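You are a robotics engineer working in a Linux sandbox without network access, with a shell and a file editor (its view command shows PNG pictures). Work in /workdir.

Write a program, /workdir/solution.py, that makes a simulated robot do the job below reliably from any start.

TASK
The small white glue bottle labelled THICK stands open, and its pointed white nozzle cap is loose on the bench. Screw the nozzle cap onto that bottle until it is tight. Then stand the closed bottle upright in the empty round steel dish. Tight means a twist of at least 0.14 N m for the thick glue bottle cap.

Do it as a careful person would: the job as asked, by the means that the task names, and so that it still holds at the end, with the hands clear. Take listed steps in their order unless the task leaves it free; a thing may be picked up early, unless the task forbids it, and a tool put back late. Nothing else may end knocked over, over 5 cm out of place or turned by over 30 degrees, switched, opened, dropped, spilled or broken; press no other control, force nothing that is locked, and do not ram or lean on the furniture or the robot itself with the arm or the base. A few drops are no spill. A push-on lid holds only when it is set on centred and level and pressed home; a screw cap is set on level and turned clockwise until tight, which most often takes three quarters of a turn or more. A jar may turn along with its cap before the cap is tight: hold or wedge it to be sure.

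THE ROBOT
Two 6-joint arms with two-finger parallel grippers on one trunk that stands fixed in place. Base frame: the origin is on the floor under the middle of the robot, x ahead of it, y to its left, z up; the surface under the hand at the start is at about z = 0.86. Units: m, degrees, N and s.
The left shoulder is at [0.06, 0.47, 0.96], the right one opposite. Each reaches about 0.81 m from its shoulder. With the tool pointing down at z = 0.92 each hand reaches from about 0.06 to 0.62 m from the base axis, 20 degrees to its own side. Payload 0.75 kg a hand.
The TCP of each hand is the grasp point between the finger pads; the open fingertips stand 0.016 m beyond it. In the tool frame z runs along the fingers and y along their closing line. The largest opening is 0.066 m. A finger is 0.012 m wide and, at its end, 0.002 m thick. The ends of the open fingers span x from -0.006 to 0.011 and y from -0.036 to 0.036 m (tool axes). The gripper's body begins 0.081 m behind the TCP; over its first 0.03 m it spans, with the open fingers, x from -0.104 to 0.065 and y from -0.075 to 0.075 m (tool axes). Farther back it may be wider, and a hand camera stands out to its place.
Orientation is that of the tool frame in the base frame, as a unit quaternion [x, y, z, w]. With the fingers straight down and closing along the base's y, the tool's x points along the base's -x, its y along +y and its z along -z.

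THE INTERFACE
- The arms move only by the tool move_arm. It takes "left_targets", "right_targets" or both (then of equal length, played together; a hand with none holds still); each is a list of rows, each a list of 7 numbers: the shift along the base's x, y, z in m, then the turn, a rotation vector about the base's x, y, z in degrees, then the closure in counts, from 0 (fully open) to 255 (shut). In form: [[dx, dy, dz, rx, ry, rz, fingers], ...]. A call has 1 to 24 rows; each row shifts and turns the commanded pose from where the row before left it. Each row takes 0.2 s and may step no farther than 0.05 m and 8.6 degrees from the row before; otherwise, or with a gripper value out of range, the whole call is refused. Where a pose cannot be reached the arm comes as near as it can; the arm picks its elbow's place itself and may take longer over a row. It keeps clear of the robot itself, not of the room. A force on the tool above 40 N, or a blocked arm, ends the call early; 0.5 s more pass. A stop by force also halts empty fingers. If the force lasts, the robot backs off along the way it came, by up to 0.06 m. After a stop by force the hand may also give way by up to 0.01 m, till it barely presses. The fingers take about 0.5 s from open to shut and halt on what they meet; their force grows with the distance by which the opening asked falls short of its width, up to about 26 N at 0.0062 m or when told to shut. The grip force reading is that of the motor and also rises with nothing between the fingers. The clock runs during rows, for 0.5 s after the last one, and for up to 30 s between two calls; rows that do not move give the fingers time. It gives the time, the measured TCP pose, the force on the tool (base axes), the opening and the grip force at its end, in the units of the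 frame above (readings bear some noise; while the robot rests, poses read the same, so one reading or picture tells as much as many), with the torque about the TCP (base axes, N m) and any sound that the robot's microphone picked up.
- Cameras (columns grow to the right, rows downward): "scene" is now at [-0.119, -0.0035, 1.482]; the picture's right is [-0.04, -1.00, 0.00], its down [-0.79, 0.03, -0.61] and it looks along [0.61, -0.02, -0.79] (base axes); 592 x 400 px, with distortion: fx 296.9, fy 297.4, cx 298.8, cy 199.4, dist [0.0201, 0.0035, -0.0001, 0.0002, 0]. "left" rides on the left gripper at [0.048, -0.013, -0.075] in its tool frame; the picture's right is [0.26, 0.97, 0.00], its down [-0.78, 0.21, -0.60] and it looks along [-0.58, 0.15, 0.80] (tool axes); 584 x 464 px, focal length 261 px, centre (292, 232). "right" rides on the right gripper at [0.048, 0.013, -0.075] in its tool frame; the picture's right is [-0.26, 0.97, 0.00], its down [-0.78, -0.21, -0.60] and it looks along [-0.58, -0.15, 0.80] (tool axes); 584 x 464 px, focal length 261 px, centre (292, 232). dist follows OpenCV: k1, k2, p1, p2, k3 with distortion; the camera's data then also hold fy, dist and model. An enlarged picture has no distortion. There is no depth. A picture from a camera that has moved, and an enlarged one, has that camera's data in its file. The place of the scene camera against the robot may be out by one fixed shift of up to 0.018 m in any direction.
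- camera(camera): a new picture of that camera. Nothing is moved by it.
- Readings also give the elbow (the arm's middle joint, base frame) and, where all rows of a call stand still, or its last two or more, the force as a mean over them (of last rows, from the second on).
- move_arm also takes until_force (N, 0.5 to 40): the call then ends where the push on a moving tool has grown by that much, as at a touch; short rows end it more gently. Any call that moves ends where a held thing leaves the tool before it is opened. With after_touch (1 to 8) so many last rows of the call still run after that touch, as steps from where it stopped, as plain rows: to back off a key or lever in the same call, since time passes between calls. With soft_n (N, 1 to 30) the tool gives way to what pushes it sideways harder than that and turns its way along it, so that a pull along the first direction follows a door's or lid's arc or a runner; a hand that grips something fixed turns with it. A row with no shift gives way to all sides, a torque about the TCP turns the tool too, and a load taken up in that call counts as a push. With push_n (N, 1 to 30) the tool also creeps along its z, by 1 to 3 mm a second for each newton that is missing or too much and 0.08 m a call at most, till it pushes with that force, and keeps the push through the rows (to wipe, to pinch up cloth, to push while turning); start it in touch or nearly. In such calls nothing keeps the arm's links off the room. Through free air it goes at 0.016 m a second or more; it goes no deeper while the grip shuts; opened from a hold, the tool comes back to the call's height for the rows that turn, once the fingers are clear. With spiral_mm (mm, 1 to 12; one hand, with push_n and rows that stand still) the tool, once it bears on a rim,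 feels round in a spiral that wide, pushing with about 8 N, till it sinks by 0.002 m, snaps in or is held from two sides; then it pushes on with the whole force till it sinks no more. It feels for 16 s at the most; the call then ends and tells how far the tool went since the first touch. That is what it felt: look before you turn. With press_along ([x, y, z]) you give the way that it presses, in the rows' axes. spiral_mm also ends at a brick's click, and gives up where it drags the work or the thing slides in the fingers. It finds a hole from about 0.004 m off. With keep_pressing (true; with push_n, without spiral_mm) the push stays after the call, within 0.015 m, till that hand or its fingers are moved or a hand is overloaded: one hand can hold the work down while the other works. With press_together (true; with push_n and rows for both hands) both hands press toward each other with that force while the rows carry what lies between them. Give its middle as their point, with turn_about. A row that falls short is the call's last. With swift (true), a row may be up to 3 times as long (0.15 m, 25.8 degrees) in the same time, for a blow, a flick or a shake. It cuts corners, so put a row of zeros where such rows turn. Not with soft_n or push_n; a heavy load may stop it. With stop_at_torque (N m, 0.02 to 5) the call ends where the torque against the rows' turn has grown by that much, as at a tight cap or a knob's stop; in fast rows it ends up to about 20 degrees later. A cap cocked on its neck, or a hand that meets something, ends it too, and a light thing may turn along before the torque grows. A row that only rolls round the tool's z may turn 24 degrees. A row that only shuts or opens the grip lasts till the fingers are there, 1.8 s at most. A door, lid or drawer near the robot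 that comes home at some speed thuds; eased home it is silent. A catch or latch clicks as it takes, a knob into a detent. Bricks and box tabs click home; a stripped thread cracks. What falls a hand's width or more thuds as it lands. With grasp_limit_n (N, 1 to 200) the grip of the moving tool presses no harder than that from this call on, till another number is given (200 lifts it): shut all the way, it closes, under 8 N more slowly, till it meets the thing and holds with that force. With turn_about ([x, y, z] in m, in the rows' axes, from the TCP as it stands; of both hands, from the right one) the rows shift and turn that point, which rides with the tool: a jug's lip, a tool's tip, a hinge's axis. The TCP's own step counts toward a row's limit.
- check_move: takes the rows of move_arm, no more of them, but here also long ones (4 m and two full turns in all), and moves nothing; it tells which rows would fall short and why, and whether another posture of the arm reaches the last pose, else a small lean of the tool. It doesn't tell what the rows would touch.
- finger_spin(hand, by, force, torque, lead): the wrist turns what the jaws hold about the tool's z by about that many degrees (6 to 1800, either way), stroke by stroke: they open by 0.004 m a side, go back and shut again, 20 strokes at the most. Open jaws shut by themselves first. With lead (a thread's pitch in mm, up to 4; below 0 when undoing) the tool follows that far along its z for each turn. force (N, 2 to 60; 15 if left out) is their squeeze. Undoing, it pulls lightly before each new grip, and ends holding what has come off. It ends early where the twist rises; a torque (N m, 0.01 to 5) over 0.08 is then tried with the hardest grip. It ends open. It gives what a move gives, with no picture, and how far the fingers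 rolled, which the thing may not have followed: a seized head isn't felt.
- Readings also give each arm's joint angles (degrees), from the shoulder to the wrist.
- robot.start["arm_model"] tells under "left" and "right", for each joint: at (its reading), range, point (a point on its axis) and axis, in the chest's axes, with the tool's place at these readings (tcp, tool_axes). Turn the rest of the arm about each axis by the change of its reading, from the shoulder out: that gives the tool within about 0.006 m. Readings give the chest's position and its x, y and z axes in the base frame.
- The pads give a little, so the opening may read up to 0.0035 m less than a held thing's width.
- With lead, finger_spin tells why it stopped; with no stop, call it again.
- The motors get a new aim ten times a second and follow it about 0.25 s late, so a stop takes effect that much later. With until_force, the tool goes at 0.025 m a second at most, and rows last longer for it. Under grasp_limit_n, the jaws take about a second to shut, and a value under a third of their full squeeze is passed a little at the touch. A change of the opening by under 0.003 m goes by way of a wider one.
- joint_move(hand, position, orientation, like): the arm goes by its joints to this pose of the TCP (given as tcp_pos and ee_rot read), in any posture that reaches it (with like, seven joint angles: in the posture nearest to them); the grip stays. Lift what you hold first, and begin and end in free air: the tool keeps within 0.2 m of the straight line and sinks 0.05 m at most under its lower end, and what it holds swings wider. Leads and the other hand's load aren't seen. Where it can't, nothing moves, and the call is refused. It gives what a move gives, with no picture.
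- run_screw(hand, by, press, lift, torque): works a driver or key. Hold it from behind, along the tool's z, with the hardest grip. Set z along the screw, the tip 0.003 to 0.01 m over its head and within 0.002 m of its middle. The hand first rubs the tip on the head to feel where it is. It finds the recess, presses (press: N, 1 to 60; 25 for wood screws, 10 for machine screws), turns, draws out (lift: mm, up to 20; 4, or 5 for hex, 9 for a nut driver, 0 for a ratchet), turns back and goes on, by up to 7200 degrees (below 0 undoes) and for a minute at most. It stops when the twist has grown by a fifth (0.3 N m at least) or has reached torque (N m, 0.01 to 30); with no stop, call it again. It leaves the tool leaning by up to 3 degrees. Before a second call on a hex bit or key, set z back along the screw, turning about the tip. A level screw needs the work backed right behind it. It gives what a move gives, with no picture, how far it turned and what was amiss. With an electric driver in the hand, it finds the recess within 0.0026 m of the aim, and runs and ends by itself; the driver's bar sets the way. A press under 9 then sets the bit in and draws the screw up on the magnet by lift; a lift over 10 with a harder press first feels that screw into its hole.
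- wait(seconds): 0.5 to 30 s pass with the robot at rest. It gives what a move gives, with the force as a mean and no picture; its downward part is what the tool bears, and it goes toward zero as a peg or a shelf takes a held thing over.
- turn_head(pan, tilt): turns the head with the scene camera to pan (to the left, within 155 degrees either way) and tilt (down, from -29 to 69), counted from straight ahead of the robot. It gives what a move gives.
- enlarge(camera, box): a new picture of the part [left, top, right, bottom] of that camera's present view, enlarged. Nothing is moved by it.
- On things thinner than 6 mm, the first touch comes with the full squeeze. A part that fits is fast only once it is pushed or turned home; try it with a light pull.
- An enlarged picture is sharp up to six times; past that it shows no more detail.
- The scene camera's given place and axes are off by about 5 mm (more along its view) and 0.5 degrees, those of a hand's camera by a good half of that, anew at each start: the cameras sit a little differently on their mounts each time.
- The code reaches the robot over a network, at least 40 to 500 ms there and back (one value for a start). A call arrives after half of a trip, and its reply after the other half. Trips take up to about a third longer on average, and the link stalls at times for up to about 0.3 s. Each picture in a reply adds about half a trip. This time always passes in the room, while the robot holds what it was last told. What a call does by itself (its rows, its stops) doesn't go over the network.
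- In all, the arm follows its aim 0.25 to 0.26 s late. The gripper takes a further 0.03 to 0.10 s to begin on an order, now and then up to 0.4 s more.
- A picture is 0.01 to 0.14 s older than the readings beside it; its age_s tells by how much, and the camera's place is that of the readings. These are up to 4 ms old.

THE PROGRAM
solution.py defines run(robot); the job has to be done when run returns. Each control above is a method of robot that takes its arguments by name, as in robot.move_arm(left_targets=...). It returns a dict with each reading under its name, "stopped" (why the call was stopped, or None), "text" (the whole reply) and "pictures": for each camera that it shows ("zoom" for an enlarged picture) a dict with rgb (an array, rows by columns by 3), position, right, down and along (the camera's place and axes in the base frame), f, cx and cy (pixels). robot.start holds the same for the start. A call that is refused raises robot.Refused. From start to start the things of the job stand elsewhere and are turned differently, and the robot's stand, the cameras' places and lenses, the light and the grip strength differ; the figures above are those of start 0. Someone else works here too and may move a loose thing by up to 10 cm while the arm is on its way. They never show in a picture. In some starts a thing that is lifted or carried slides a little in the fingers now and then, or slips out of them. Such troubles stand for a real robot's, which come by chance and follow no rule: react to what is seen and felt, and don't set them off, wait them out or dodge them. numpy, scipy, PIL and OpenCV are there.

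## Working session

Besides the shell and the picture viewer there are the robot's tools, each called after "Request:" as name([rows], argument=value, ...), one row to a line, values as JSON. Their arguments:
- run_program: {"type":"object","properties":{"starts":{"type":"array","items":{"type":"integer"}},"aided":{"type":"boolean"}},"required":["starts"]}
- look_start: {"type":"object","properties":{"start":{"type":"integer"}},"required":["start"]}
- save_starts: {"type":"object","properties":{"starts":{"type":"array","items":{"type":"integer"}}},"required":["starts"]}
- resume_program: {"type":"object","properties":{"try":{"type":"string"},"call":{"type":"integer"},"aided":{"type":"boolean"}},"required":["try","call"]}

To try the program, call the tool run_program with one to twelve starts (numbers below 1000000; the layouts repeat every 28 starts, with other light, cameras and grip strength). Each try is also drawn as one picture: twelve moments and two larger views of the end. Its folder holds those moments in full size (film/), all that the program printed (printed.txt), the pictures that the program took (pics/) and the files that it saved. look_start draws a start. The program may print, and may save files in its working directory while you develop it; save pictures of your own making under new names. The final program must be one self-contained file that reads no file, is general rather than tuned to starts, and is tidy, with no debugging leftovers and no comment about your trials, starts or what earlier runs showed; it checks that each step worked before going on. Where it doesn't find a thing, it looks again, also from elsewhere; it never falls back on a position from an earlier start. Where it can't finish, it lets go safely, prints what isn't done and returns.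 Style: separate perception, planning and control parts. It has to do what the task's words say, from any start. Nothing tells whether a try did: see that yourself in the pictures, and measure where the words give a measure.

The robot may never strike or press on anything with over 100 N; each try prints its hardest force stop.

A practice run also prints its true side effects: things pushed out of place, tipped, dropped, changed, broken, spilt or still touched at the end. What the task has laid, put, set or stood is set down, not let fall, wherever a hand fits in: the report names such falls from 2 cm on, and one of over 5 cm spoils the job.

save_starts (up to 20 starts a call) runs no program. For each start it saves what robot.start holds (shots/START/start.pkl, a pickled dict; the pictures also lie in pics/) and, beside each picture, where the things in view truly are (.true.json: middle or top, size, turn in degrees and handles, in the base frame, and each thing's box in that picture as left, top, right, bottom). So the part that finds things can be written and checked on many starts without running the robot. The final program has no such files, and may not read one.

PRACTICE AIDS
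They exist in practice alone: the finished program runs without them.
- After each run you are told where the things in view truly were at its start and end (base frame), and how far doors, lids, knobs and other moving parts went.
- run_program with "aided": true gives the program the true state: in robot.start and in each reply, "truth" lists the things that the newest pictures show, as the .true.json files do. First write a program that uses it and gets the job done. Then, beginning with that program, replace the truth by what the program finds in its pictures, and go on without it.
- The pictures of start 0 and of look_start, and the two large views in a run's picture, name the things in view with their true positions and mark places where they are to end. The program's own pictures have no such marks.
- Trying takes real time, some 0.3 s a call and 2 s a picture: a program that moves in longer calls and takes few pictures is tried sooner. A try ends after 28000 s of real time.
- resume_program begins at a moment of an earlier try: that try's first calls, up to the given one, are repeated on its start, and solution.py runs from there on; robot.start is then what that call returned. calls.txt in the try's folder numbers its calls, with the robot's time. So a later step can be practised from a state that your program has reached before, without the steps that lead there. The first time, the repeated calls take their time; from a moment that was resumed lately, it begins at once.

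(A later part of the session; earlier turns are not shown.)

Request:
run_program(starts=[3,5,6,8,9,10,11,12,14,15,17,44], aided=true)

```text
start 3: the program ran to its end; ended at 312 s after 236 calls; force stops 0; side effects: none; picture: runs/035_start3/film.png
truly, at the start (base frame, m): thick glue bottle middle [0.264, -0.068, 0.889], turned -143.0 degrees; screw dish top [0.282, 0.089, 0.862], turned -38.0 degrees; steel screw dish middle [0.282, 0.089, 0.869], turned -38.0 degrees; thick glue bottle cap middle [0.35, -0.13, 0.881], turned -90.0 degrees; green battery middle [0.51, -0.135, 0.887], turned -90.0 degrees; black spare pickup middle [0.54, -0.21, 0.873], turned -90.0 degrees; bass thumbwheel middle [0.661, 0.112, 0.971], turned to 0.0 degrees (shut 0.0, open 360.0); soldering iron middle [0.641, -0.335, 0.904], turned 0.0 degrees; pickup selector switch middle [0.6, 0.316, 0.967], turned to -0.0 degrees (shut -22.0, open 22.0); soldering iron stand middle [0.63, -0.335, 0.889], turned -90.0 degrees
truly, at the end (base frame, m): thick glue bottle middle [0.282, 0.089, 0.893], turned 86.0 degrees; screw dish top [0.282, 0.089, 0.862], turned -39.0 degrees; pickup screw middle [0.51, 0.492, 0.865], turned -90.0 degrees; pickup screw middle [0.51, 0.522, 0.865], turned -90.0 degrees; guitar bridge middle [0.545, 0.485, 0.869], turned -10.0 degrees; thick glue bottle cap middle [0.282, 0.089, 0.935], turned -19.0 degrees; pickup selector switch middle [0.6, 0.316, 0.967], turned to -0.0 degrees (shut -22.0, open 22.0); felt oil pad middle [0.535, 0.68, 0.877], turned -90.0 degrees; green buffing compound bar middle [0.603, 0.432, 0.871], turned -84.0 degrees; steel screw dish middle [0.282, 0.089, 0.869], turned -39.0 degrees;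 soldering iron cord middle [0.61, -0.475, 0.868]; soldering iron middle [0.641, -0.335, 0.904], turned 0.0 degrees; old toothbrush middle [0.615, 0.58, 0.871], turned -88.0 degrees
truly, parts that move: bass thumbwheel turns from 0 (shut) to 360 (open) degrees: 0 at the start, 0 to 0 on the way, 0 at the end; pickup selector switch turns from -22 (shut) to 22 (open) degrees: -0 at the start, -0 to -0 on the way, -0 at the end; tailpiece turns from 0 (shut) to 110 (open) degrees: -0 at the start, -0 to -0 on the way, -0 at the end; treble thumbwheel turns from 0 (shut) to 360 (open) degrees: 0 at the start, 0 to 0 on the way, 0 at the end; neck volume knob turns from 0 (shut) to 300 (open) degrees: 0 at the start, 0 to 0 on the way, 0 at the end
The cap is turned to a twist of 0.20 N m.
Beginning anew: the closed bottle slipped out of the left hand.
Done: the bottle is closed tight and stands in the dish.
calls 236 real 657 s cpu 26

start 5: the program ran to its end; ended at 353 s after 261 calls; force stops 0; side effects: none; picture: runs/035_start5/film.png
truly, at the start (base frame, m): thick glue bottle middle [0.455, -0.139, 0.889], turned 171.0 degrees; screw dish top [0.367, 0.144, 0.862], turned 60.0 degrees; thick glue bottle cap middle [0.35, -0.13, 0.881], turned -90.0 degrees; steel screw dish middle [0.367, 0.144, 0.869], turned 60.0 degrees; green battery middle [0.51, -0.135, 0.887], turned -90.0 degrees; black spare pickup middle [0.54, -0.21, 0.873], turned -90.0 degrees; soldering iron middle [0.641, -0.335, 0.904], turned 0.0 degrees; bass thumbwheel middle [0.661, 0.112, 0.971], turned to 0.0 degrees (shut 0.0, open 360.0); soldering iron stand middle [0.63, -0.335, 0.889], turned -90.0 degrees; pickup selector switch middle [0.6, 0.316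, 0.967], turned to -0.0 degrees (shut -22.0, open 22.0); black test probe middle [0.665, -0.258, 0.868], turned 180.0 degrees; red test probe middle [0.671, -0.236, 0.868], turned 180.0 degrees; tailpiece middle [0.7, -0.01, 0.966], turned to -0.0 degrees (shut 0.0, open 110.0)
truly, at the end (base frame, m): thick glue bottle middle [0.368, 0.141, 0.893], turned -138.0 degrees; screw dish top [0.367, 0.144, 0.862], turned 60.0 degrees; pickup screw middle [0.51, 0.492, 0.865], turned -90.0 degrees; pickup screw middle [0.51, 0.522, 0.865], turned -90.0 degrees; guitar bridge middle [0.545, 0.485, 0.869], turned -10.0 degrees; thick glue bottle cap middle [0.368, 0.141, 0.935], turned 96.0 degrees; steel screw dish middle [0.367, 0.144, 0.869], turned 60.0 degrees; felt oil pad middle [0.535, 0.68, 0.877], turned -90.0 degrees; pickup selector switch middle [0.6, 0.316, 0.967], turned to -0.0 degrees (shut -22.0, open 22.0); green buffing compound bar middle [0.603, 0.432, 0.871], turned -84.0 degrees; soldering iron cord middle [0.61, -0.475, 0.868]; soldering iron middle [0.641, -0.335, 0.904], turned 0.0 degrees; old toothbrush middle [0.615, 0.58, 0.871], turned -88.0 degrees; black spare pickup middle [0.54, -0.21, 0.873], turned -90.0 degrees
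truly, parts that move: bass thumbwheel turns from 0 (shut) to 360 (open) degrees: 0 at the start, 0 to 0 on the way, 0 at the end; pickup selector switch turns from -22 (shut) to 22 (open) degrees: -0 at the start, -0 to -0 on the way, -0 at the end; tailpiece turns from 0 (shut) to 110 (open) degrees: -0 at the start, -0 to -0 on the way, -0 at the end; treble thumbwheel turns from 0 (shut) to 360 (open) degrees: 0 at the start, 0 to 0 on the way, 0 at the end; top tool chest drawer slides from 0 (shut) to 375 (open) mm: 0 at the start, 0 to 0 on the way, 0 at the end; neck volume knob turns from 0 (shut) to 300 (open) degrees: 0 at the start, 0 to 0 on the way, 0 at the end
The cap is turned to a twist of 0.22 N m.
Done: the bottle is closed tight and stands in the dish.
calls 261 real 671 s cpu 28

start 6: the program ran to its end; ended at 252 s after 212 calls; force stops 0; side effects: none; picture: runs/035_start6/film.png
truly, at the start (base frame, m): thick glue bottle middle [0.259, 0.024, 0.889], turned -127.0 degrees; screw dish top [0.268, 0.145, 0.862], turned 171.0 degrees; steel screw dish middle [0.268, 0.145, 0.869], turned 171.0 degrees; thick glue bottle cap middle [0.35, -0.13, 0.881], turned -90.0 degrees; green battery middle [0.51, -0.135, 0.887], turned -90.0 degrees; pickup selector switch middle [0.6, 0.316, 0.967], turned to -0.0 degrees (shut -22.0, open 22.0); black spare pickup middle [0.54, -0.21, 0.873], turned -90.0 degrees; bass thumbwheel middle [0.661, 0.112, 0.971], turned to 0.0 degrees (shut 0.0, open 360.0); gold guitar middle [0.7, 0.398, 0.926], turned -90.0 degrees; tailpiece middle [0.7, -0.01, 0.966], turned to -0.0 degrees (shut 0.0, open 110.0); treble thumbwheel middle [0.739, 0.115, 0.971], turned to 0.0 degrees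 (shut 0.0, open 360.0); neck pickup middle [0.741, 0.225, 0.982], turned -108.0 degrees; soldering iron middle [0.641, -0.335, 0.904], turned 0.0 degrees
truly, at the end (base frame, m): thick glue bottle middle [0.268, 0.145, 0.893], turned -61.0 degrees; screw dish top [0.268, 0.145, 0.862], turned 171.0 degrees; pickup screw middle [0.51, 0.491, 0.865], turned -90.0 degrees; pickup screw middle [0.51, 0.521, 0.865], turned -90.0 degrees; thick glue bottle cap middle [0.268, 0.145, 0.935], turned 178.0 degrees; guitar bridge middle [0.545, 0.485, 0.869], turned -10.0 degrees; steel screw dish middle [0.268, 0.145, 0.869], turned 171.0 degrees; felt oil pad middle [0.535, 0.68, 0.877], turned -90.0 degrees; pickup selector switch middle [0.6, 0.316, 0.967], turned to -0.0 degrees (shut -22.0, open 22.0); green buffing compound bar middle [0.603, 0.432, 0.871], turned -84.0 degrees; soldering iron cord middle [0.61, -0.475, 0.868]; soldering iron middle [0.641, -0.335, 0.904], turned 0.0 degrees; black spare pickup middle [0.54, -0.21, 0.873], turned -90.0 degrees; old toothbrush middle [0.615, 0.58, 0.871], turned -88.0 degrees; soldering iron stand middle [0.63, -0.335, 0.889], turned -90.0 degrees
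truly, parts that move: pickup selector switch turns from -22 (shut) to 22 (open) degrees: -0 at the start, -0 to -0 on the way, -0 at the end; bass thumbwheel turns from 0 (shut) to 360 (open) degrees: 0 at the start, 0 to 0 on the way, 0 at the end; tailpiece turns from 0 (shut) to 110 (open) degrees: -0 at the start, -0 to -0 on the way, -0 at the end; treble thumbwheel turns from 0 (shut) to 360 (open) degrees: 0 at the start, 0 to 0 on the way, 0 at the end; neck volume knob turns from 0 (shut) to 300 (open) degrees: 0 at the start, 0 to 0 on the way, 0 at the end
The cap is turned to a twist of 0.35 N m.
Done: the bottle is closed tight and stands in the dish.
calls 212 real 524 s cpu 23

start 8: the program ran to its end; ended at 312 s after 254 calls; force stops 0; side effects: none; picture: runs/035_start8/film.png
truly, at the start (base frame, m): thick glue bottle middle [0.442, -0.089, 0.889], turned -59.0 degrees; screw dish top [0.358, 0.298, 0.862], turned -41.0 degrees; thick glue bottle cap middle [0.35, -0.08, 0.881], turned -90.0 degrees; steel screw dish middle [0.358, 0.298, 0.869], turned -41.0 degrees; green battery middle [0.51, -0.085, 0.887], turned -90.0 degrees; black spare pickup middle [0.54, -0.16, 0.873], turned -90.0 degrees; pickup selector switch middle [0.6, 0.366, 0.967], turned to -0.0 degrees (shut -22.0, open 22.0); bass thumbwheel middle [0.661, 0.162, 0.971], turned to 0.0 degrees (shut 0.0, open 360.0); tailpiece middle [0.7, 0.04, 0.966], turned to -0.0 degrees (shut 0.0, open 110.0); soldering iron middle [0.641, -0.285, 0.904], turned 0.0 degrees
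truly, at the end (base frame, m): thick glue bottle middle [0.357, 0.297, 0.893], turned -31.0 degrees; screw dish top [0.356, 0.298, 0.862], turned -44.0 degrees; thick glue bottle cap middle [0.357, 0.297, 0.935], turned 99.0 degrees; steel screw dish middle [0.356, 0.298, 0.869], turned -44.0 degrees; pickup screw middle [0.51, 0.542, 0.865], turned -90.0 degrees; pickup screw middle [0.51, 0.572, 0.865], turned -90.0 degrees; guitar bridge middle [0.545, 0.535, 0.869], turned -10.0 degrees; pickup selector switch middle [0.6, 0.366, 0.967], turned to -0.0 degrees (shut -22.0, open 22.0); green buffing compound bar middle [0.603, 0.482, 0.871], turned -84.0 degrees; soldering iron cord middle [0.61, -0.425, 0.868]; felt oil pad middle [0.535, 0.73, 0.877], turned -90.0 degrees; spare volume pot middle [0.564, -0.675, 0.873], turned -90.0 degrees
truly, parts that move: pickup selector switch turns from -22 (shut) to 22 (open) degrees: -0 at the start, -0 to -0 on the way, -0 at the end; bass thumbwheel turns from 0 (shut) to 360 (open) degrees: 0 at the start, 0 to 0 on the way, 0 at the end; tailpiece turns from 0 (shut) to 110 (open) degrees: -0 at the start, -0 to -0 on the way, -0 at the end; spare pot's shaft turns from 0 (shut) to 300 (open) degrees: 0 at the start, 0 to 0 on the way, 0 at the end; top tool chest drawer slides from 0 (shut) to 375 (open) mm: 0 at the start, 0 to 0 on the way, 0 at the end; treble thumbwheel turns from 0 (shut) to 360 (open) degrees: 0 at the start, 0 to 0 on the way, 0 at the end
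The cap is turned to a twist of 0.27 N m.
Done: the bottle is closed tight and stands in the dish.
calls 254 real 625 s cpu 26

start 9: the program ran to its end; ended at 308 s after 218 calls; force stops 0; side effects: none; picture: runs/035_start9/film.png
truly, at the start (base frame, m): thick glue bottle middle [0.295, -0.014, 0.889], turned -12.0 degrees; screw dish top [0.32, 0.217, 0.862], turned 105.0 degrees; steel screw dish middle [0.32, 0.217, 0.869], turned 105.0 degrees; thick glue bottle cap middle [0.4, -0.13, 0.881], turned -90.0 degrees; green battery middle [0.56, -0.135, 0.887], turned -90.0 degrees; pickup selector switch middle [0.65, 0.316, 0.967], turned to -0.0 degrees (shut -22.0, open 22.0); bass thumbwheel middle [0.711, 0.112, 0.971], turned to 0.0 degrees (shut 0.0, open 360.0); black spare pickup middle [0.59, -0.21, 0.873], turned -90.0 degrees
truly, at the end (base frame, m): thick glue bottle middle [0.323, 0.217, 0.893], turned 111.0 degrees; screw dish top [0.32, 0.217, 0.862], turned 104.0 degrees; thick glue bottle cap middle [0.323, 0.217, 0.935], turned -129.0 degrees; steel screw dish middle [0.32, 0.217, 0.869], turned 104.0 degrees; pickup screw middle [0.56, 0.492, 0.865], turned -90.0 degrees; pickup screw middle [0.56, 0.522, 0.865], turned -90.0 degrees; guitar bridge middle [0.595, 0.485, 0.869], turned -10.0 degrees; pickup selector switch middle [0.65, 0.316, 0.967], turned to -0.0 degrees (shut -22.0, open 22.0); felt oil pad middle [0.585, 0.68, 0.877], turned -90.0 degrees; green buffing compound bar middle [0.653, 0.432, 0.871], turned -84.0 degrees; soldering iron cord middle [0.66, -0.475, 0.868]; soldering iron middle [0.691, -0.335, 0.904], turned 0.0 degrees; old toothbrush middle [0.665, 0.58, 0.871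], turned -88.0 degrees; black spare pickup middle [0.59, -0.21, 0.873], turned -90.0 degrees
truly, parts that move: pickup selector switch turns from -22 (shut) to 22 (open) degrees: -0 at the start, -0 to -0 on the way, -0 at the end; bass thumbwheel turns from 0 (shut) to 360 (open) degrees: 0 at the start, 0 to 0 on the way, 0 at the end; tailpiece turns from 0 (shut) to 110 (open) degrees: -0 at the start, -0 to -0 on the way, -0 at the end; treble thumbwheel turns from 0 (shut) to 360 (open) degrees: 0 at the start, 0 to 0 on the way, 0 at the end
The cap is turned to a twist of 0.43 N m.
Done: the bottle is closed tight and stands in the dish.
calls 218 real 602 s cpu 21

start 10: the program ran to its end; ended at 361 s after 276 calls; force stops 0; side effects: none; picture: runs/035_start10/film.png
truly, at the start (base frame, m): thick glue bottle middle [0.403, -0.053, 0.889], turned 81.0 degrees; screw dish top [0.461, 0.107, 0.862], turned 154.0 degrees; thick glue bottle cap middle [0.45, -0.08, 0.881], turned -90.0 degrees; steel screw dish middle [0.461, 0.107, 0.869], turned 154.0 degrees; green battery middle [0.61, -0.085, 0.887], turned -90.0 degrees; black spare pickup middle [0.64, -0.16, 0.873], turned -90.0 degrees
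truly, at the end (base frame, m): thick glue bottle middle [0.459, 0.107, 0.893], turned 8.0 degrees; screw dish top [0.458, 0.108, 0.862], turned 150.0 degrees; pickup screw middle [0.61, 0.542, 0.865], turned -90.0 degrees; pickup screw middle [0.61, 0.572, 0.865], turned -90.0 degrees; guitar bridge middle [0.645, 0.535, 0.869], turned -10.0 degrees; pickup selector switch middle [0.7, 0.366, 0.967], turned to -0.0 degrees (shut -22.0, open 22.0); thick glue bottle cap middle [0.459, 0.107, 0.935], turned 95.0 degrees; green buffing compound bar middle [0.703, 0.482, 0.871], turned -84.0 degrees; steel screw dish middle [0.458, 0.108, 0.869], turned 150.0 degrees; soldering iron cord middle [0.71, -0.425, 0.868]; felt oil pad middle [0.635, 0.73, 0.877], turned -90.0 degrees; spare volume pot middle [0.664, -0.675, 0.873], turned -90.0 degrees
truly, parts that move: pickup selector switch turns from -22 (shut) to 22 (open) degrees: -0 at the start, -0 to -0 on the way, -0 at the end; tailpiece turns from 0 (shut) to 110 (open) degrees: -0 at the start, -0 to -0 on the way, -0 at the end; bass thumbwheel turns from 0 (shut) to 360 (open) degrees: 0 at the start, 0 to 0 on the way, 0 at the end; top tool chest drawer slides from 0 (shut) to 375 (open) mm: 0 at the start, 0 to 0 on the way, 0 at the end; treble thumbwheel turns from 0 (shut) to 360 (open) degrees: 0 at the start, 0 to 0 on the way, 0 at the end; neck volume knob turns from 0 (shut) to 300 (open) degrees: 0 at the start, 0 to 0 on the way, 0 at the end; spare pot's shaft turns from 0 (shut) to 300 (open) degrees: 0 at the start, 0 to 0 on the way, 0 at the end
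The cap is turned to a twist of 0.36 N m.
Done: the bottle is closed tight and stands in the dish.
calls 276 real 694 s cpu 27

start 11: the program ran to its end; ended at 275 s after 230 calls; force stops 0; side effects: none; picture: runs/035_start11/film.png
truly, at the start (base frame, m): thick glue bottle middle [0.405, -0.127, 0.889], turned -73.0 degrees; screw dish top [0.267, 0.115, 0.862], turned 100.0 degrees; thick glue bottle cap middle [0.35, -0.18, 0.881], turned -90.0 degrees; steel screw dish middle [0.267, 0.115, 0.869], turned 100.0 degrees; green battery middle [0.51, -0.185, 0.887], turned -90.0 degrees; black spare pickup middle [0.54, -0.26, 0.873], turned -90.0 degrees; soldering iron middle [0.641, -0.385, 0.904], turned 0.0 degrees; soldering iron stand middle [0.63, -0.385, 0.889], turned -90.0 degrees; black test probe middle [0.665, -0.308, 0.868], turned 180.0 degrees; red test probe middle [0.671, -0.286, 0.868], turned 180.0 degrees; pickup selector switch middle [0.6, 0.266, 0.967], turned to -0.0 degrees (shut -22.0, open 22.0); tailpiece middle [0.7, -0.06, 0.966], turned to -0.0 degrees (shut 0.0, open 110.0); bass thumbwheel middle [0.661, 0.062, 0.971], turned to 0.0 degrees (shut 0.0, open 360.0); soldering iron cord middle [0.61, -0.525, 0.868]
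truly, at the end (base frame, m): thick glue bottle middle [0.267, 0.114, 0.893], turned -48.0 degrees; screw dish top [0.267, 0.115, 0.862], turned 100.0 degrees; pickup screw middle [0.51, 0.471, 0.865], turned -90.0 degrees; pickup screw middle [0.51, 0.441, 0.865], turned -90.0 degrees; guitar bridge middle [0.545, 0.435, 0.869], turned -10.0 degrees; thick glue bottle cap middle [0.267, 0.114, 0.935], turned 114.0 degrees; felt oil pad middle [0.535, 0.63, 0.877], turned -90.0 degrees; steel screw dish middle [0.267, 0.115, 0.869], turned 100.0 degrees; green buffing compound bar middle [0.603, 0.382, 0.871], turned -84.0 degrees; black spare pickup middle [0.54, -0.26, 0.873], turned -90.0 degrees; soldering iron middle [0.641, -0.385, 0.904], turned 0.0 degrees; soldering iron cord middle [0.61, -0.525, 0.868]; pickup selector switch middle [0.6, 0.266, 0.967], turned to -0.0 degrees (shut -22.0, open 22.0); old toothbrush middle [0.615, 0.53, 0.871], turned -88.0 degrees; green battery middle [0.51, -0.185, 0.887], turned -90.0 degrees; soldering iron stand middle [0.63, -0.385, 0.889], turned -90.0 degrees
truly, parts that move: pickup selector switch turns from -22 (shut) to 22 (open) degrees: -0 at the start, -0 to -0 on the way, -0 at the end; tailpiece turns from 0 (shut) to 110 (open) degrees: -0 at the start, -0 to -0 on the way, -0 at the end; bass thumbwheel turns from 0 (shut) to 360 (open) degrees: 0 at the start, 0 to 0 on the way, 0 at the end; top tool chest drawer slides from 0 (shut) to 375 (open) mm: 0 at the start, 0 to 0 on the way, 0 at the end; treble thumbwheel turns from 0 (shut) to 360 (open) degrees: 0 at the start, 0 to 0 on the way, 0 at the end; neck volume knob turns from 0 (shut) to 300 (open) degrees: 0 at the start, 0 to 0 on the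 way, 0 at the end
The cap is turned to a twist of 0.36 N m.
Done: the bottle is closed tight and stands in the dish.
calls 230 real 582 s cpu 22

start 12: the program ran to its end; ended at 347 s after 249 calls; force stops 0; side effects: none; picture: runs/035_start12/film.png
truly, at the start (base frame, m): thick glue bottle middle [0.517, -0.003, 0.889], turned 86.0 degrees; screw dish top [0.439, 0.199, 0.862], turned -120.0 degrees; steel screw dish middle [0.439, 0.199, 0.869], turned -120.0 degrees; thick glue bottle cap middle [0.45, -0.08, 0.881], turned -90.0 degrees; green battery middle [0.61, -0.085, 0.887], turned -90.0 degrees; black spare pickup middle [0.64, -0.16, 0.873], turned -90.0 degrees
truly, at the end (base frame, m): thick glue bottle middle [0.44, 0.198, 0.893], turned 176.0 degrees; screw dish top [0.439, 0.199, 0.862], turned -120.0 degrees; thick glue bottle cap middle [0.44, 0.198, 0.935], turned -55.0 degrees; pickup screw middle [0.61, 0.542, 0.865], turned -90.0 degrees; steel screw dish middle [0.439, 0.199, 0.869], turned -120.0 degrees; pickup screw middle [0.61, 0.572, 0.865], turned -90.0 degrees; guitar bridge middle [0.645, 0.535, 0.869], turned -10.0 degrees; pickup selector switch middle [0.7, 0.366, 0.967], turned to -0.0 degrees (shut -22.0, open 22.0); green buffing compound bar middle [0.703, 0.482, 0.871], turned -84.0 degrees; soldering iron cord middle [0.71, -0.425, 0.868]; felt oil pad middle [0.635, 0.73, 0.877], turned -90.0 degrees; spare volume pot middle [0.664, -0.675, 0.873], turned -90.0 degrees
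truly, parts that move: pickup selector switch turns from -22 (shut) to 22 (open) degrees: -0 at the start, -0 to -0 on the way, -0 at the end; tailpiece turns from 0 (shut) to 110 (open) degrees: -0 at the start, -0 to -0 on the way, -0 at the end; bass thumbwheel turns from 0 (shut) to 360 (open) degrees: 0 at the start, 0 to 0 on the way, 0 at the end; treble thumbwheel turns from 0 (shut) to 360 (open) degrees: 0 at the start, 0 to 0 on the way, 0 at the end; neck volume knob turns from 0 (shut) to 300 (open) degrees: 0 at the start, 0 to 0 on the way, 0 at the end; top tool chest drawer slides from 0 (shut) to 375 (open) mm: 0 at the start, 0 to 0 on the way, 0 at the end; spare pot's shaft turns from 0 (shut) to 300 (open) degrees: 0 at the start, 0 to 0 on the way, 0 at the end
The cap is turned to a twist of 0.35 N m.
Done: the bottle is closed tight and stands in the dish.
calls 249 real 695 s cpu 27

start 14: the program ran to its end; ended at 351 s after 260 calls; force stops 0; side effects: none; picture: runs/035_start14/film.png
truly, at the start (base frame, m): thick glue bottle middle [0.49, 0.053, 0.889], turned 168.0 degrees; screw dish top [0.354, 0.144, 0.862], turned -22.0 degrees; steel screw dish middle [0.354, 0.144, 0.869], turned -22.0 degrees; thick glue bottle cap middle [0.4, -0.08, 0.881], turned -90.0 degrees; green battery middle [0.56, -0.085, 0.887], turned -90.0 degrees; black spare pickup middle [0.59, -0.16, 0.873], turned -90.0 degrees; pickup selector switch middle [0.65, 0.366, 0.967], turned to -0.0 degrees (shut -22.0, open 22.0); bass thumbwheel middle [0.711, 0.162, 0.971], turned to 0.0 degrees (shut 0.0, open 360.0)
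truly, at the end (base frame, m): thick glue bottle middle [0.352, 0.146, 0.893], turned -53.0 degrees; screw dish top [0.353, 0.145, 0.862], turned -25.0 degrees; pickup screw middle [0.56, 0.541, 0.865], turned -90.0 degrees; thick glue bottle cap middle [0.352, 0.146, 0.935], turned 153.0 degrees; pickup screw middle [0.56, 0.571, 0.865], turned -90.0 degrees; guitar bridge middle [0.595, 0.535, 0.869], turned -10.0 degrees; steel screw dish middle [0.353, 0.145, 0.869], turned -25.0 degrees; pickup selector switch middle [0.65, 0.366, 0.967], turned to -0.0 degrees (shut -22.0, open 22.0); green buffing compound bar middle [0.653, 0.482, 0.871], turned -84.0 degrees; soldering iron cord middle [0.66, -0.425, 0.868]; spare volume pot middle [0.614, -0.675, 0.873], turned -90.0 degrees
truly, parts that move: pickup selector switch turns from -22 (shut) to 22 (open) degrees: -0 at the start, -0 to -0 on the way, -0 at the end; bass thumbwheel turns from 0 (shut) to 360 (open) degrees: 0 at the start, 0 to 0 on the way, 0 at the end; tailpiece turns from 0 (shut) to 110 (open) degrees: -0 at the start, -0 to -0 on the way, -0 at the end; treble thumbwheel turns from 0 (shut) to 360 (open) degrees: 0 at the start, 0 to 0 on the way, 0 at the end; neck volume knob turns from 0 (shut) to 300 (open) degrees: 0 at the start, 0 to 0 on the way, 0 at the end; top tool chest drawer slides from 0 (shut) to 375 (open) mm: 0 at the start, 0 to 0 on the way, 0 at the end; spare pot's shaft turns from 0 (shut) to 300 (open) degrees: 0 at the start, 0 to 0 on the way, 0 at the end
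Beginning anew: the left camera does not show the bottle where it should be.
The cap is turned to a twist of 0.29 N m.
Done: the bottle is closed tight and stands in the dish.
calls 260 real 703 s cpu 35

start 15: the program ran to its end; ended at 286 s after 231 calls; force stops 0; side effects: none; picture: runs/035_start15/film.png
truly, at the start (base frame, m): thick glue bottle middle [0.439, -0.161, 0.889], turned -77.0 degrees; screw dish top [0.375, 0.192, 0.862], turned -81.0 degrees; steel screw dish middle [0.375, 0.192, 0.869], turned -81.0 degrees; thick glue bottle cap middle [0.35, -0.18, 0.881], turned -90.0 degrees; green battery middle [0.51, -0.185, 0.887], turned -90.0 degrees; black spare pickup middle [0.54, -0.26, 0.873], turned -90.0 degrees; bass thumbwheel middle [0.661, 0.062, 0.971], turned to 0.0 degrees (shut 0.0, open 360.0); pickup selector switch middle [0.6, 0.266, 0.967], turned to -0.0 degrees (shut -22.0, open 22.0); tailpiece middle [0.7, -0.06, 0.966], turned to -0.0 degrees (shut 0.0, open 110.0); soldering iron middle [0.641, -0.385, 0.904], turned 0.0 degrees
truly, at the end (base frame, m): thick glue bottle middle [0.376, 0.191, 0.893], turned -78.0 degrees; screw dish top [0.376, 0.191, 0.862], turned -81.0 degrees; pickup screw middle [0.51, 0.472, 0.865], turned -90.0 degrees; thick glue bottle cap middle [0.376, 0.191, 0.935], turned -27.0 degrees; pickup screw middle [0.51, 0.442, 0.865], turned -90.0 degrees; steel screw dish middle [0.376, 0.191, 0.869], turned -81.0 degrees; guitar bridge middle [0.545, 0.435, 0.869], turned -10.0 degrees; felt oil pad middle [0.535, 0.63, 0.877], turned -90.0 degrees; black spare pickup middle [0.54, -0.26, 0.873], turned -90.0 degrees; green buffing compound bar middle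 [0.603, 0.382, 0.871], turned -84.0 degrees; soldering iron middle [0.641, -0.385, 0.904], turned 0.0 degrees; soldering iron cord middle [0.61, -0.525, 0.868]; pickup selector switch middle [0.6, 0.266, 0.967], turned to -0.0 degrees (shut -22.0, open 22.0); old toothbrush middle [0.615, 0.53, 0.871], turned -88.0 degrees; green battery middle [0.51, -0.185, 0.887], turned -90.0 degrees; soldering iron stand middle [0.63, -0.385, 0.889], turned -90.0 degrees
truly, parts that move: bass thumbwheel turns from 0 (shut) to 360 (open) degrees: 0 at the start, 0 to 0 on the way, 0 at the end; pickup selector switch turns from -22 (shut) to 22 (open) degrees: -0 at the start, -0 to -0 on the way, -0 at the end; tailpiece turns from 0 (shut) to 110 (open) degrees: -0 at the start, -0 to -0 on the way, -0 at the end; treble thumbwheel turns from 0 (shut) to 360 (open) degrees: 0 at the start, 0 to 0 on the way, 0 at the end; top tool chest drawer slides from 0 (shut) to 375 (open) mm: 0 at the start, 0 to 0 on the way, 0 at the end; neck volume knob turns from 0 (shut) to 300 (open) degrees: 0 at the start, 0 to 0 on the way, 0 at the end
The cap is turned to a twist of 0.29 N m.
Done: the bottle is closed tight and stands in the dish.
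calls 231 real 586 s cpu 27

start 17: the program ran to its end; ended at 338 s after 269 calls; force stops 0; side effects: none; picture: runs/035_start17/film.png
truly, at the start (base frame, m): thick glue bottle middle [0.443, -0.035, 0.889], turned 110.0 degrees; screw dish top [0.449, 0.189, 0.862], turned -118.0 degrees; steel screw dish middle [0.449, 0.189, 0.869], turned -118.0 degrees; thick glue bottle cap middle [0.45, -0.13, 0.881], turned -90.0 degrees; green battery middle [0.61, -0.135, 0.887], turned -90.0 degrees; black spare pickup middle [0.64, -0.21, 0.873], turned -90.0 degrees
truly, at the end (base frame, m): thick glue bottle middle [0.447, 0.191, 0.893], turned 111.0 degrees; screw dish top [0.447, 0.19, 0.862], turned -121.0 degrees; thick glue bottle cap middle [0.447, 0.191, 0.935], turned 169.0 degrees; pickup screw middle [0.61, 0.492, 0.865], turned -90.0 degrees; pickup screw middle [0.61, 0.522, 0.865], turned -90.0 degrees; steel screw dish middle [0.447, 0.19, 0.869], turned -121.0 degrees; guitar bridge middle [0.645, 0.485, 0.869], turned -10.0 degrees; pickup selector switch middle [0.7, 0.316, 0.967], turned to -0.0 degrees (shut -22.0, open 22.0); felt oil pad middle [0.635, 0.68, 0.877], turned -90.0 degrees; green buffing compound bar middle [0.703, 0.432, 0.871], turned -84.0 degrees; soldering iron cord middle [0.71, -0.475, 0.868]; soldering iron middle [0.741, -0.335, 0.904], turned 0.0 degrees; old toothbrush middle [0.715, 0.58, 0.871], turned -88.0 degrees
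truly, parts that move: pickup selector switch turns from -22 (shut) to 22 (open) degrees: -0 at the start, -0 to -0 on the way, -0 at the end; bass thumbwheel turns from 0 (shut) to 360 (open) degrees: 0 at the start, 0 to 0 on the way, 0 at the end; tailpiece turns from 0 (shut) to 110 (open) degrees: -0 at the start, -0 to -0 on the way, -0 at the end; treble thumbwheel turns from 0 (shut) to 360 (open) degrees: 0 at the start, 0 to 0 on the way, 0 at the end
The cap is turned to a twist of 0.37 N m.
Done: the bottle is closed tight and stands in the dish.
calls 269 real 666 s cpu 26

start 44: the program ran to its end; ended at 302 s after 244 calls; force stops 0; side effects: none; picture: runs/035_start44/film.png
truly, at the start (base frame, m): thick glue bottle middle [0.401, -0.075, 0.889], turned -176.0 degrees; screw dish top [0.315, 0.068, 0.862], turned -175.0 degrees; steel screw dish middle [0.315, 0.068, 0.869], turned -175.0 degrees; thick glue bottle cap middle [0.35, -0.13, 0.881], turned -90.0 degrees; green battery middle [0.51, -0.135, 0.887], turned -90.0 degrees; black spare pickup middle [0.54, -0.21, 0.873], turned -90.0 degrees; soldering iron middle [0.641, -0.335, 0.904], turned 0.0 degrees; bass thumbwheel middle [0.661, 0.112, 0.971], turned to 0.0 degrees (shut 0.0, open 360.0); pickup selector switch middle [0.6, 0.316, 0.967], turned to -0.0 degrees (shut -22.0, open 22.0); soldering iron stand middle [0.63, -0.335, 0.889], turned -90.0 degrees; black test probe middle [0.665, -0.258, 0.868], turned 180.0 degrees; red test probe middle [0.671, -0.236, 0.868], turned 180.0 degrees; tailpiece middle [0.7, -0.01, 0.966], turned to -0.0 degrees (shut 0.0, open 110.0)
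truly, at the end (base frame, m): thick glue bottle middle [0.313, 0.067, 0.893], turned 51.0 degrees; screw dish top [0.313, 0.068, 0.862], turned -177.0 degrees; pickup screw middle [0.51, 0.491, 0.865], turned -90.0 degrees; pickup screw middle [0.51, 0.521, 0.865], turned -90.0 degrees; guitar bridge middle [0.545, 0.485, 0.869], turned -10.0 degrees; felt oil pad middle [0.535, 0.68, 0.877], turned -90.0 degrees; pickup selector switch middle [0.6, 0.316, 0.967], turned to -0.0 degrees (shut -22.0, open 22.0); green buffing compound bar middle [0.603, 0.432, 0.871], turned -84.0 degrees; soldering iron cord middle [0.61, -0.475, 0.868]; soldering iron middle [0.641, -0.335, 0.904], turned 0.0 degrees; thick glue bottle cap middle [0.313, 0.067, 0.935], turned -38.0 degrees; old toothbrush middle [0.615, 0.58, 0.871], turned -88.0 degrees; black spare pickup middle [0.54, -0.21, 0.873], turned -90.0 degrees
truly, parts that move: bass thumbwheel turns from 0 (shut) to 360 (open) degrees: 0 at the start, 0 to 0 on the way, 0 at the end; pickup selector switch turns from -22 (shut) to 22 (open) degrees: -0 at the start, -0 to -0 on the way, -0 at the end; tailpiece turns from 0 (shut) to 110 (open) degrees: -0 at the start, -0 to -0 on the way, -0 at the end; treble thumbwheel turns from 0 (shut) to 360 (open) degrees: 0 at the start, 0 to 0 on the way, 0 at the end; neck volume knob turns from 0 (shut) to 300 (open) degrees: 0 at the start, 0 to 0 on the way, 0 at the end
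The cap is turned to a twist of 0.36 N m.
Done: the bottle is closed tight and stands in the dish.
calls 244 real 608 s cpu 21
```

```bash
cd /workdir && cp -r src bak/src_04; for s in 3 5 6 8 9 10 11 12 14 15 17 44; do echo "== $s"; grep -h "_stroke\|_grip_cap_anew\|FAIL\|!!" runs/035_start$s/log.txt | cut -c1-420; done
```

```text
== 3
[86 t] _grip_cap_anew free: 3 -3 15 -3 4 -3 8 14 7 11 -1 7 | q6 -77 cap at [ 3.18  0.01 10.12] axis [-0.03  0.01 -1.  ] yaw cap 36.0 bot -16.0
[138 t] _stroke 0.197: -2 -4 -4 -2 0 -2 18 -4 8 -3 9 -2 3 -4 12 -6 9 2 -4 13 11 6 -4 1 -4 10 14 4 5 -4 8 9 8 -1 2 7 16 30 17 33 25 34 19/16.6 24/16.6 22/16.6 36/16.6 18/16.6 15/16.6 26 33 20 | q6 106 yaw cap -126.0 bot -20.0
[146 t] _grip_cap_anew free:  | q6 108 cap at [ 2.65 -0.13  9.6 ] axis [-0.03  0.01 -1.  ] yaw cap -125.0 bot -20.0
[185 t236.6] travel FAIL the closed bottle slipped out of the left hand
== 5
[128 t] _grip_cap_anew free: -2 14 11 1 -3 -2 -6 -3 0 13 -0 12 | q6 -81 cap at [ 2.72 -0.44  8.65] axis [ 0.   -0.02 -1.  ] yaw cap -11.0 bot -35.0
[178 t] _stroke 0.223: 6 15 15 -3 6 -3 16 -3 -4 -4 -2 -2 -4 0 2 -3 11 -5 -0 -2 -4 10 -3 -1 11 -2 -5 -4 -2 -4 15 16 3 6 11 19 30 33 26 22 24 34 35 26 26 16 31 19 23 | q6 98 yaw cap 179.0 bot -45.0
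[187 t] _grip_cap_anew free:  | q6 86 cap at [ 2.8  -0.47  9.99] axis [-0.   -0.02 -1.  ] yaw cap -180.0 bot -45.0
== 6
[84 t] _grip_cap_anew free: -5 -4 0 -7 -6 -4 -7 -6 7 -7 14 -4 | q6 -84 cap at [3.15 0.86 9.53] axis [-0.    0.01 -1.  ] yaw cap 31.0 bot -4.0
[133 t] _stroke 0.349: 10 -1 -3 -1 -7 -4 -5 -6 -2 -2 0 -8 -1 -0 -6 5 -5 -5 -5 -3 4 -6 -2 -8 -9 -3 -1 -6 -5 -2 -2 -1 12 1 7 7 10 35 30 20 37 40 28 35 36 30 30 43 | q6 90 yaw cap -129.0 bot -8.0
[144 t] _grip_cap_anew free:  | q6 83 cap at [ 3.29 -0.15 10.69] axis [-0.   -0.01 -1.  ] yaw cap -129.0 bot -8.0
== 8
[130 t] _grip_cap_anew free: 3 9 -5 -6 -5 -6 -4 -7 13 12 -3 3 | q6 -85 cap at [ 3.01 -0.36  9.06] axis [ 0.   -0.03 -1.  ] yaw cap -10.0 bot 70.0
[178 t] _stroke 0.269: -0 1 -2 -6 13 9 -2 2 -1 16 1 -1 8 -5 6 -1 6 -1 -4 9 13 -5 -7 -1 4 -2 9 -6 -5 14 -4 -0 2 19 26 19 19 36 16 33 28 34 21 35 18 25 25 | q6 85 yaw cap -174.0 bot 60.0
[186 t] _grip_cap_anew free:  | q6 76 cap at [ 3.22 -0.59 10.1 ] axis [ 0.   -0.02 -1.  ] yaw cap -173.0 bot 60.0
== 9
[91 t] _grip_cap_anew free: -2 -2 -5 -4 -4 -5 -4 -4 -3 -7 -6 -3 | q6 -85 cap at [ 4.29  0.25 10.16] axis [ 0.01 -0.03 -1.  ] yaw cap 17.0 bot 115.0
[138 t] _stroke 0.433: -2 1 -3 -5 -4 1 1 -1 5 -0 2 1 2 1 2 18 -0 -5 1 -1 1 3 -4 1 -6 -1 -3 8 -2 -3 -6 19 12 14 18 24 35 41 39 28 46 23 47 34 47 49 | q6 80 yaw cap -136.0 bot 115.0
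[151 t] _grip_cap_anew free:  | q6 71 cap at [2.69 0.84 8.82] axis [-0.   -0.03 -1.  ] yaw cap -135.0 bot 115.0
== 10
[134 t] _grip_cap_anew free: -4 -6 2 10 -3 2 -4 3 0 -3 -3 13 | q6 -85 cap at [ 3.4  -0.8   8.93] axis [ 0.02 -0.03 -1.  ] yaw cap 178.0 bot -54.0
[183 t] _stroke 0.363: -5 -1 19 -2 3 9 -1 -1 -1 2 -2 -2 2 18 1/16.7 -1/16.7 -2/16.7 1/16.7 13/16.7 -1/16.8 9/16.8 0/16.8 16/16.8 1/16.8 -5/16.8 -4/16.8 -1/16.8 3/16.7 -1/16.7 -1/16.7 1/16.7 4 4 10 15 33/16.3 22/16.3 22/16.3 28/16.3 20/16.3 24/16.3 25/16.3 41/16.3 59/16.3 34/16.3 39/16.2 50/16.2 53/16.2 | q6 92 yaw cap 13.0 bot -58.0
[211 t] _grip_cap_anew free:  | q6 76 cap at [ 3.53 -1.05  9.47] axis [-0.02  0.02 -1.  ] yaw cap 15.0 bot -57.0
== 11
[91 t] _grip_cap_anew free: -4 -6 -5 -9 -5 14 -4 -4 -7 -4 7 -4 | q6 -78 cap at [ 3.77 -0.19 10.36] axis [-0. -0. -1.] yaw cap 33.0 bot 75.0
[141 t] _stroke 0.362: 0 -5 -3 -3 1 -4 -2 -5 -5 -4 -4 -3 -1 -3 -2 -6 4 -1 -0 0 1 -2 4 -5 -3 2 -1 -8 -5 1 3 -4 1 8 1 7 14 35 20 21 26 26 37 34 38 41 43 36 35 | q6 99 yaw cap -133.0 bot 70.0
[159 t] _grip_cap_anew free:  | q6 92 cap at [3.03 0.33 9.74] axis [-0.   -0.02 -1.  ] yaw cap -132.0 bot 70.0
== 12
[129 t] _grip_cap_anew free: 0 -5 -4 5 12 -6 1 -6 10 -3 4 -11 | q6 -85 cap at [ 4.13  0.27 10.02] axis [ 0.   -0.01 -1.  ] yaw cap -139.0 bot -50.0
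[177 t] _stroke 0.349: -4 0 -1 -2 -5 14 0 -3 10 2 3 -0 3 -2 4 2 -1 9 -4 2 -3 1 -1 -3 -4 12 -4 -3 7 -1 5 2 3 10 15 17 42 24 22 23 40 24 46 37 36 52 44 | q6 86 yaw cap 67.0 bot -54.0
[185 t] _grip_cap_anew free:  | q6 71 cap at [2.14 0.75 9.31] axis [-0.    0.02 -1.  ] yaw cap 68.0 bot -54.0
== 14
[23 t] sight FAIL the left camera does not show the bottle where it should be
[23 t] pick FAIL the left camera does not show the bottle where it should be
[141 t] _grip_cap_anew free: -5 14 5 12 10 -4 -3 -1 16 -3 -5 11 | q6 -85 cap at [ 3.44 -0.52  8.55] axis [-0.01 -0.   -1.  ] yaw cap -130.0 bot -133.0
[191 t] _stroke 0.287: 5 -1 6 10 7 8 8 -4 3 12 14 0 8 -2 12 8 14 -1 -0 1 -2 -6 -3 5 13 -2 6 -6 4 -0 4 -6 2 6 9 33 18 37 27 44 37 39 29 25 44 37 35 24 22 | q6 86 yaw cap 76.0 bot -134.0
[195 t] _grip_cap_anew free:  | q6 87 cap at [ 3.28 -0.    8.7 ] axis [-0.03  0.   -1.  ] yaw cap 77.0 bot -134.0
== 15
[112 t] _grip_cap_anew free: -4 -3 12 14 -3 13 -7 -5 4 8 -6 -2 | q6 -80 cap at [3.19 0.64 8.2 ] axis [-0.02 -0.   -1.  ] yaw cap 16.0 bot 167.0
[165 t] _stroke 0.295: -1 0 16 0 -4 2 -3 -1 -2 5 -3 -5 14 -2 10 1 -1 -3 -8 -1 2 -2 0 -3 -2 7 -4 -4 -3 18 -3 -4 14 -2 19 5 6 22 17 20 26 21 34 21 22 21 37 39 27 43 35 38 | q6 105 yaw cap -151.0 bot 163.0
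[173 t] _grip_cap_anew free:  | q6 107 cap at [ 3.28 -1.02 10.45] axis [-0.04 -0.   -1.  ] yaw cap -150.0 bot 163.0
== 17
[131 t] _grip_cap_anew free: 0 10 5 -5 -5 1 -6 -0 8 -5 2 -5 | q6 -81 cap at [ 3.81  0.54 10.02] axis [ 0.03 -0.03 -1.  ] yaw cap 99.0 bot -134.0
[182 t] _stroke 0.370: -1 -4 -2 7 -1 0 2 -1 -5 -2 -3 14 -2 3 7 -4 20 -1 -1 -5 -5 15 -4 -4 -4 -5 -4 -6 -1 -3 -1 -2 8 3 7 12 15 19 24 42 40 25 34 32 36 49 35 42 39 38 | q6 104 yaw cap -70.0 bot -140.0
[203 t] _grip_cap_anew free:  | q6 86 cap at [ 2.65  0.06 10.83] axis [ 0.    0.01 -1.  ] yaw cap -69.0 bot -140.0
== 44
[104 t] _grip_cap_anew free: 14 12 -4 12 3 -2 16 -4 10 -3 9 -4 | q6 -74 cap at [ 4.12 -0.8   9.68] axis [-0. -0. -1.] yaw cap 33.0 bot -43.0
[158 t] _stroke 0.362: -4 16 -1 -4 11 -2 3 17 -8 17 -3 2 1 -1 -1 1 10 6 3 -3 -2 1 0 -2 -2 2 -3 -2 -4 -1 2 5 16 5 -4 16 4 11 27 14 23 26 29 27 45 30 45 45 37 41 53 41 37 | q6 124 yaw cap -144.0 bot -46.0
[171 t] _grip_cap_anew free:  | q6 110 cap at [3.58 0.22 9.38] axis [-0.01 -0.   -1.  ] yaw cap -143.0 bot -46.0
```

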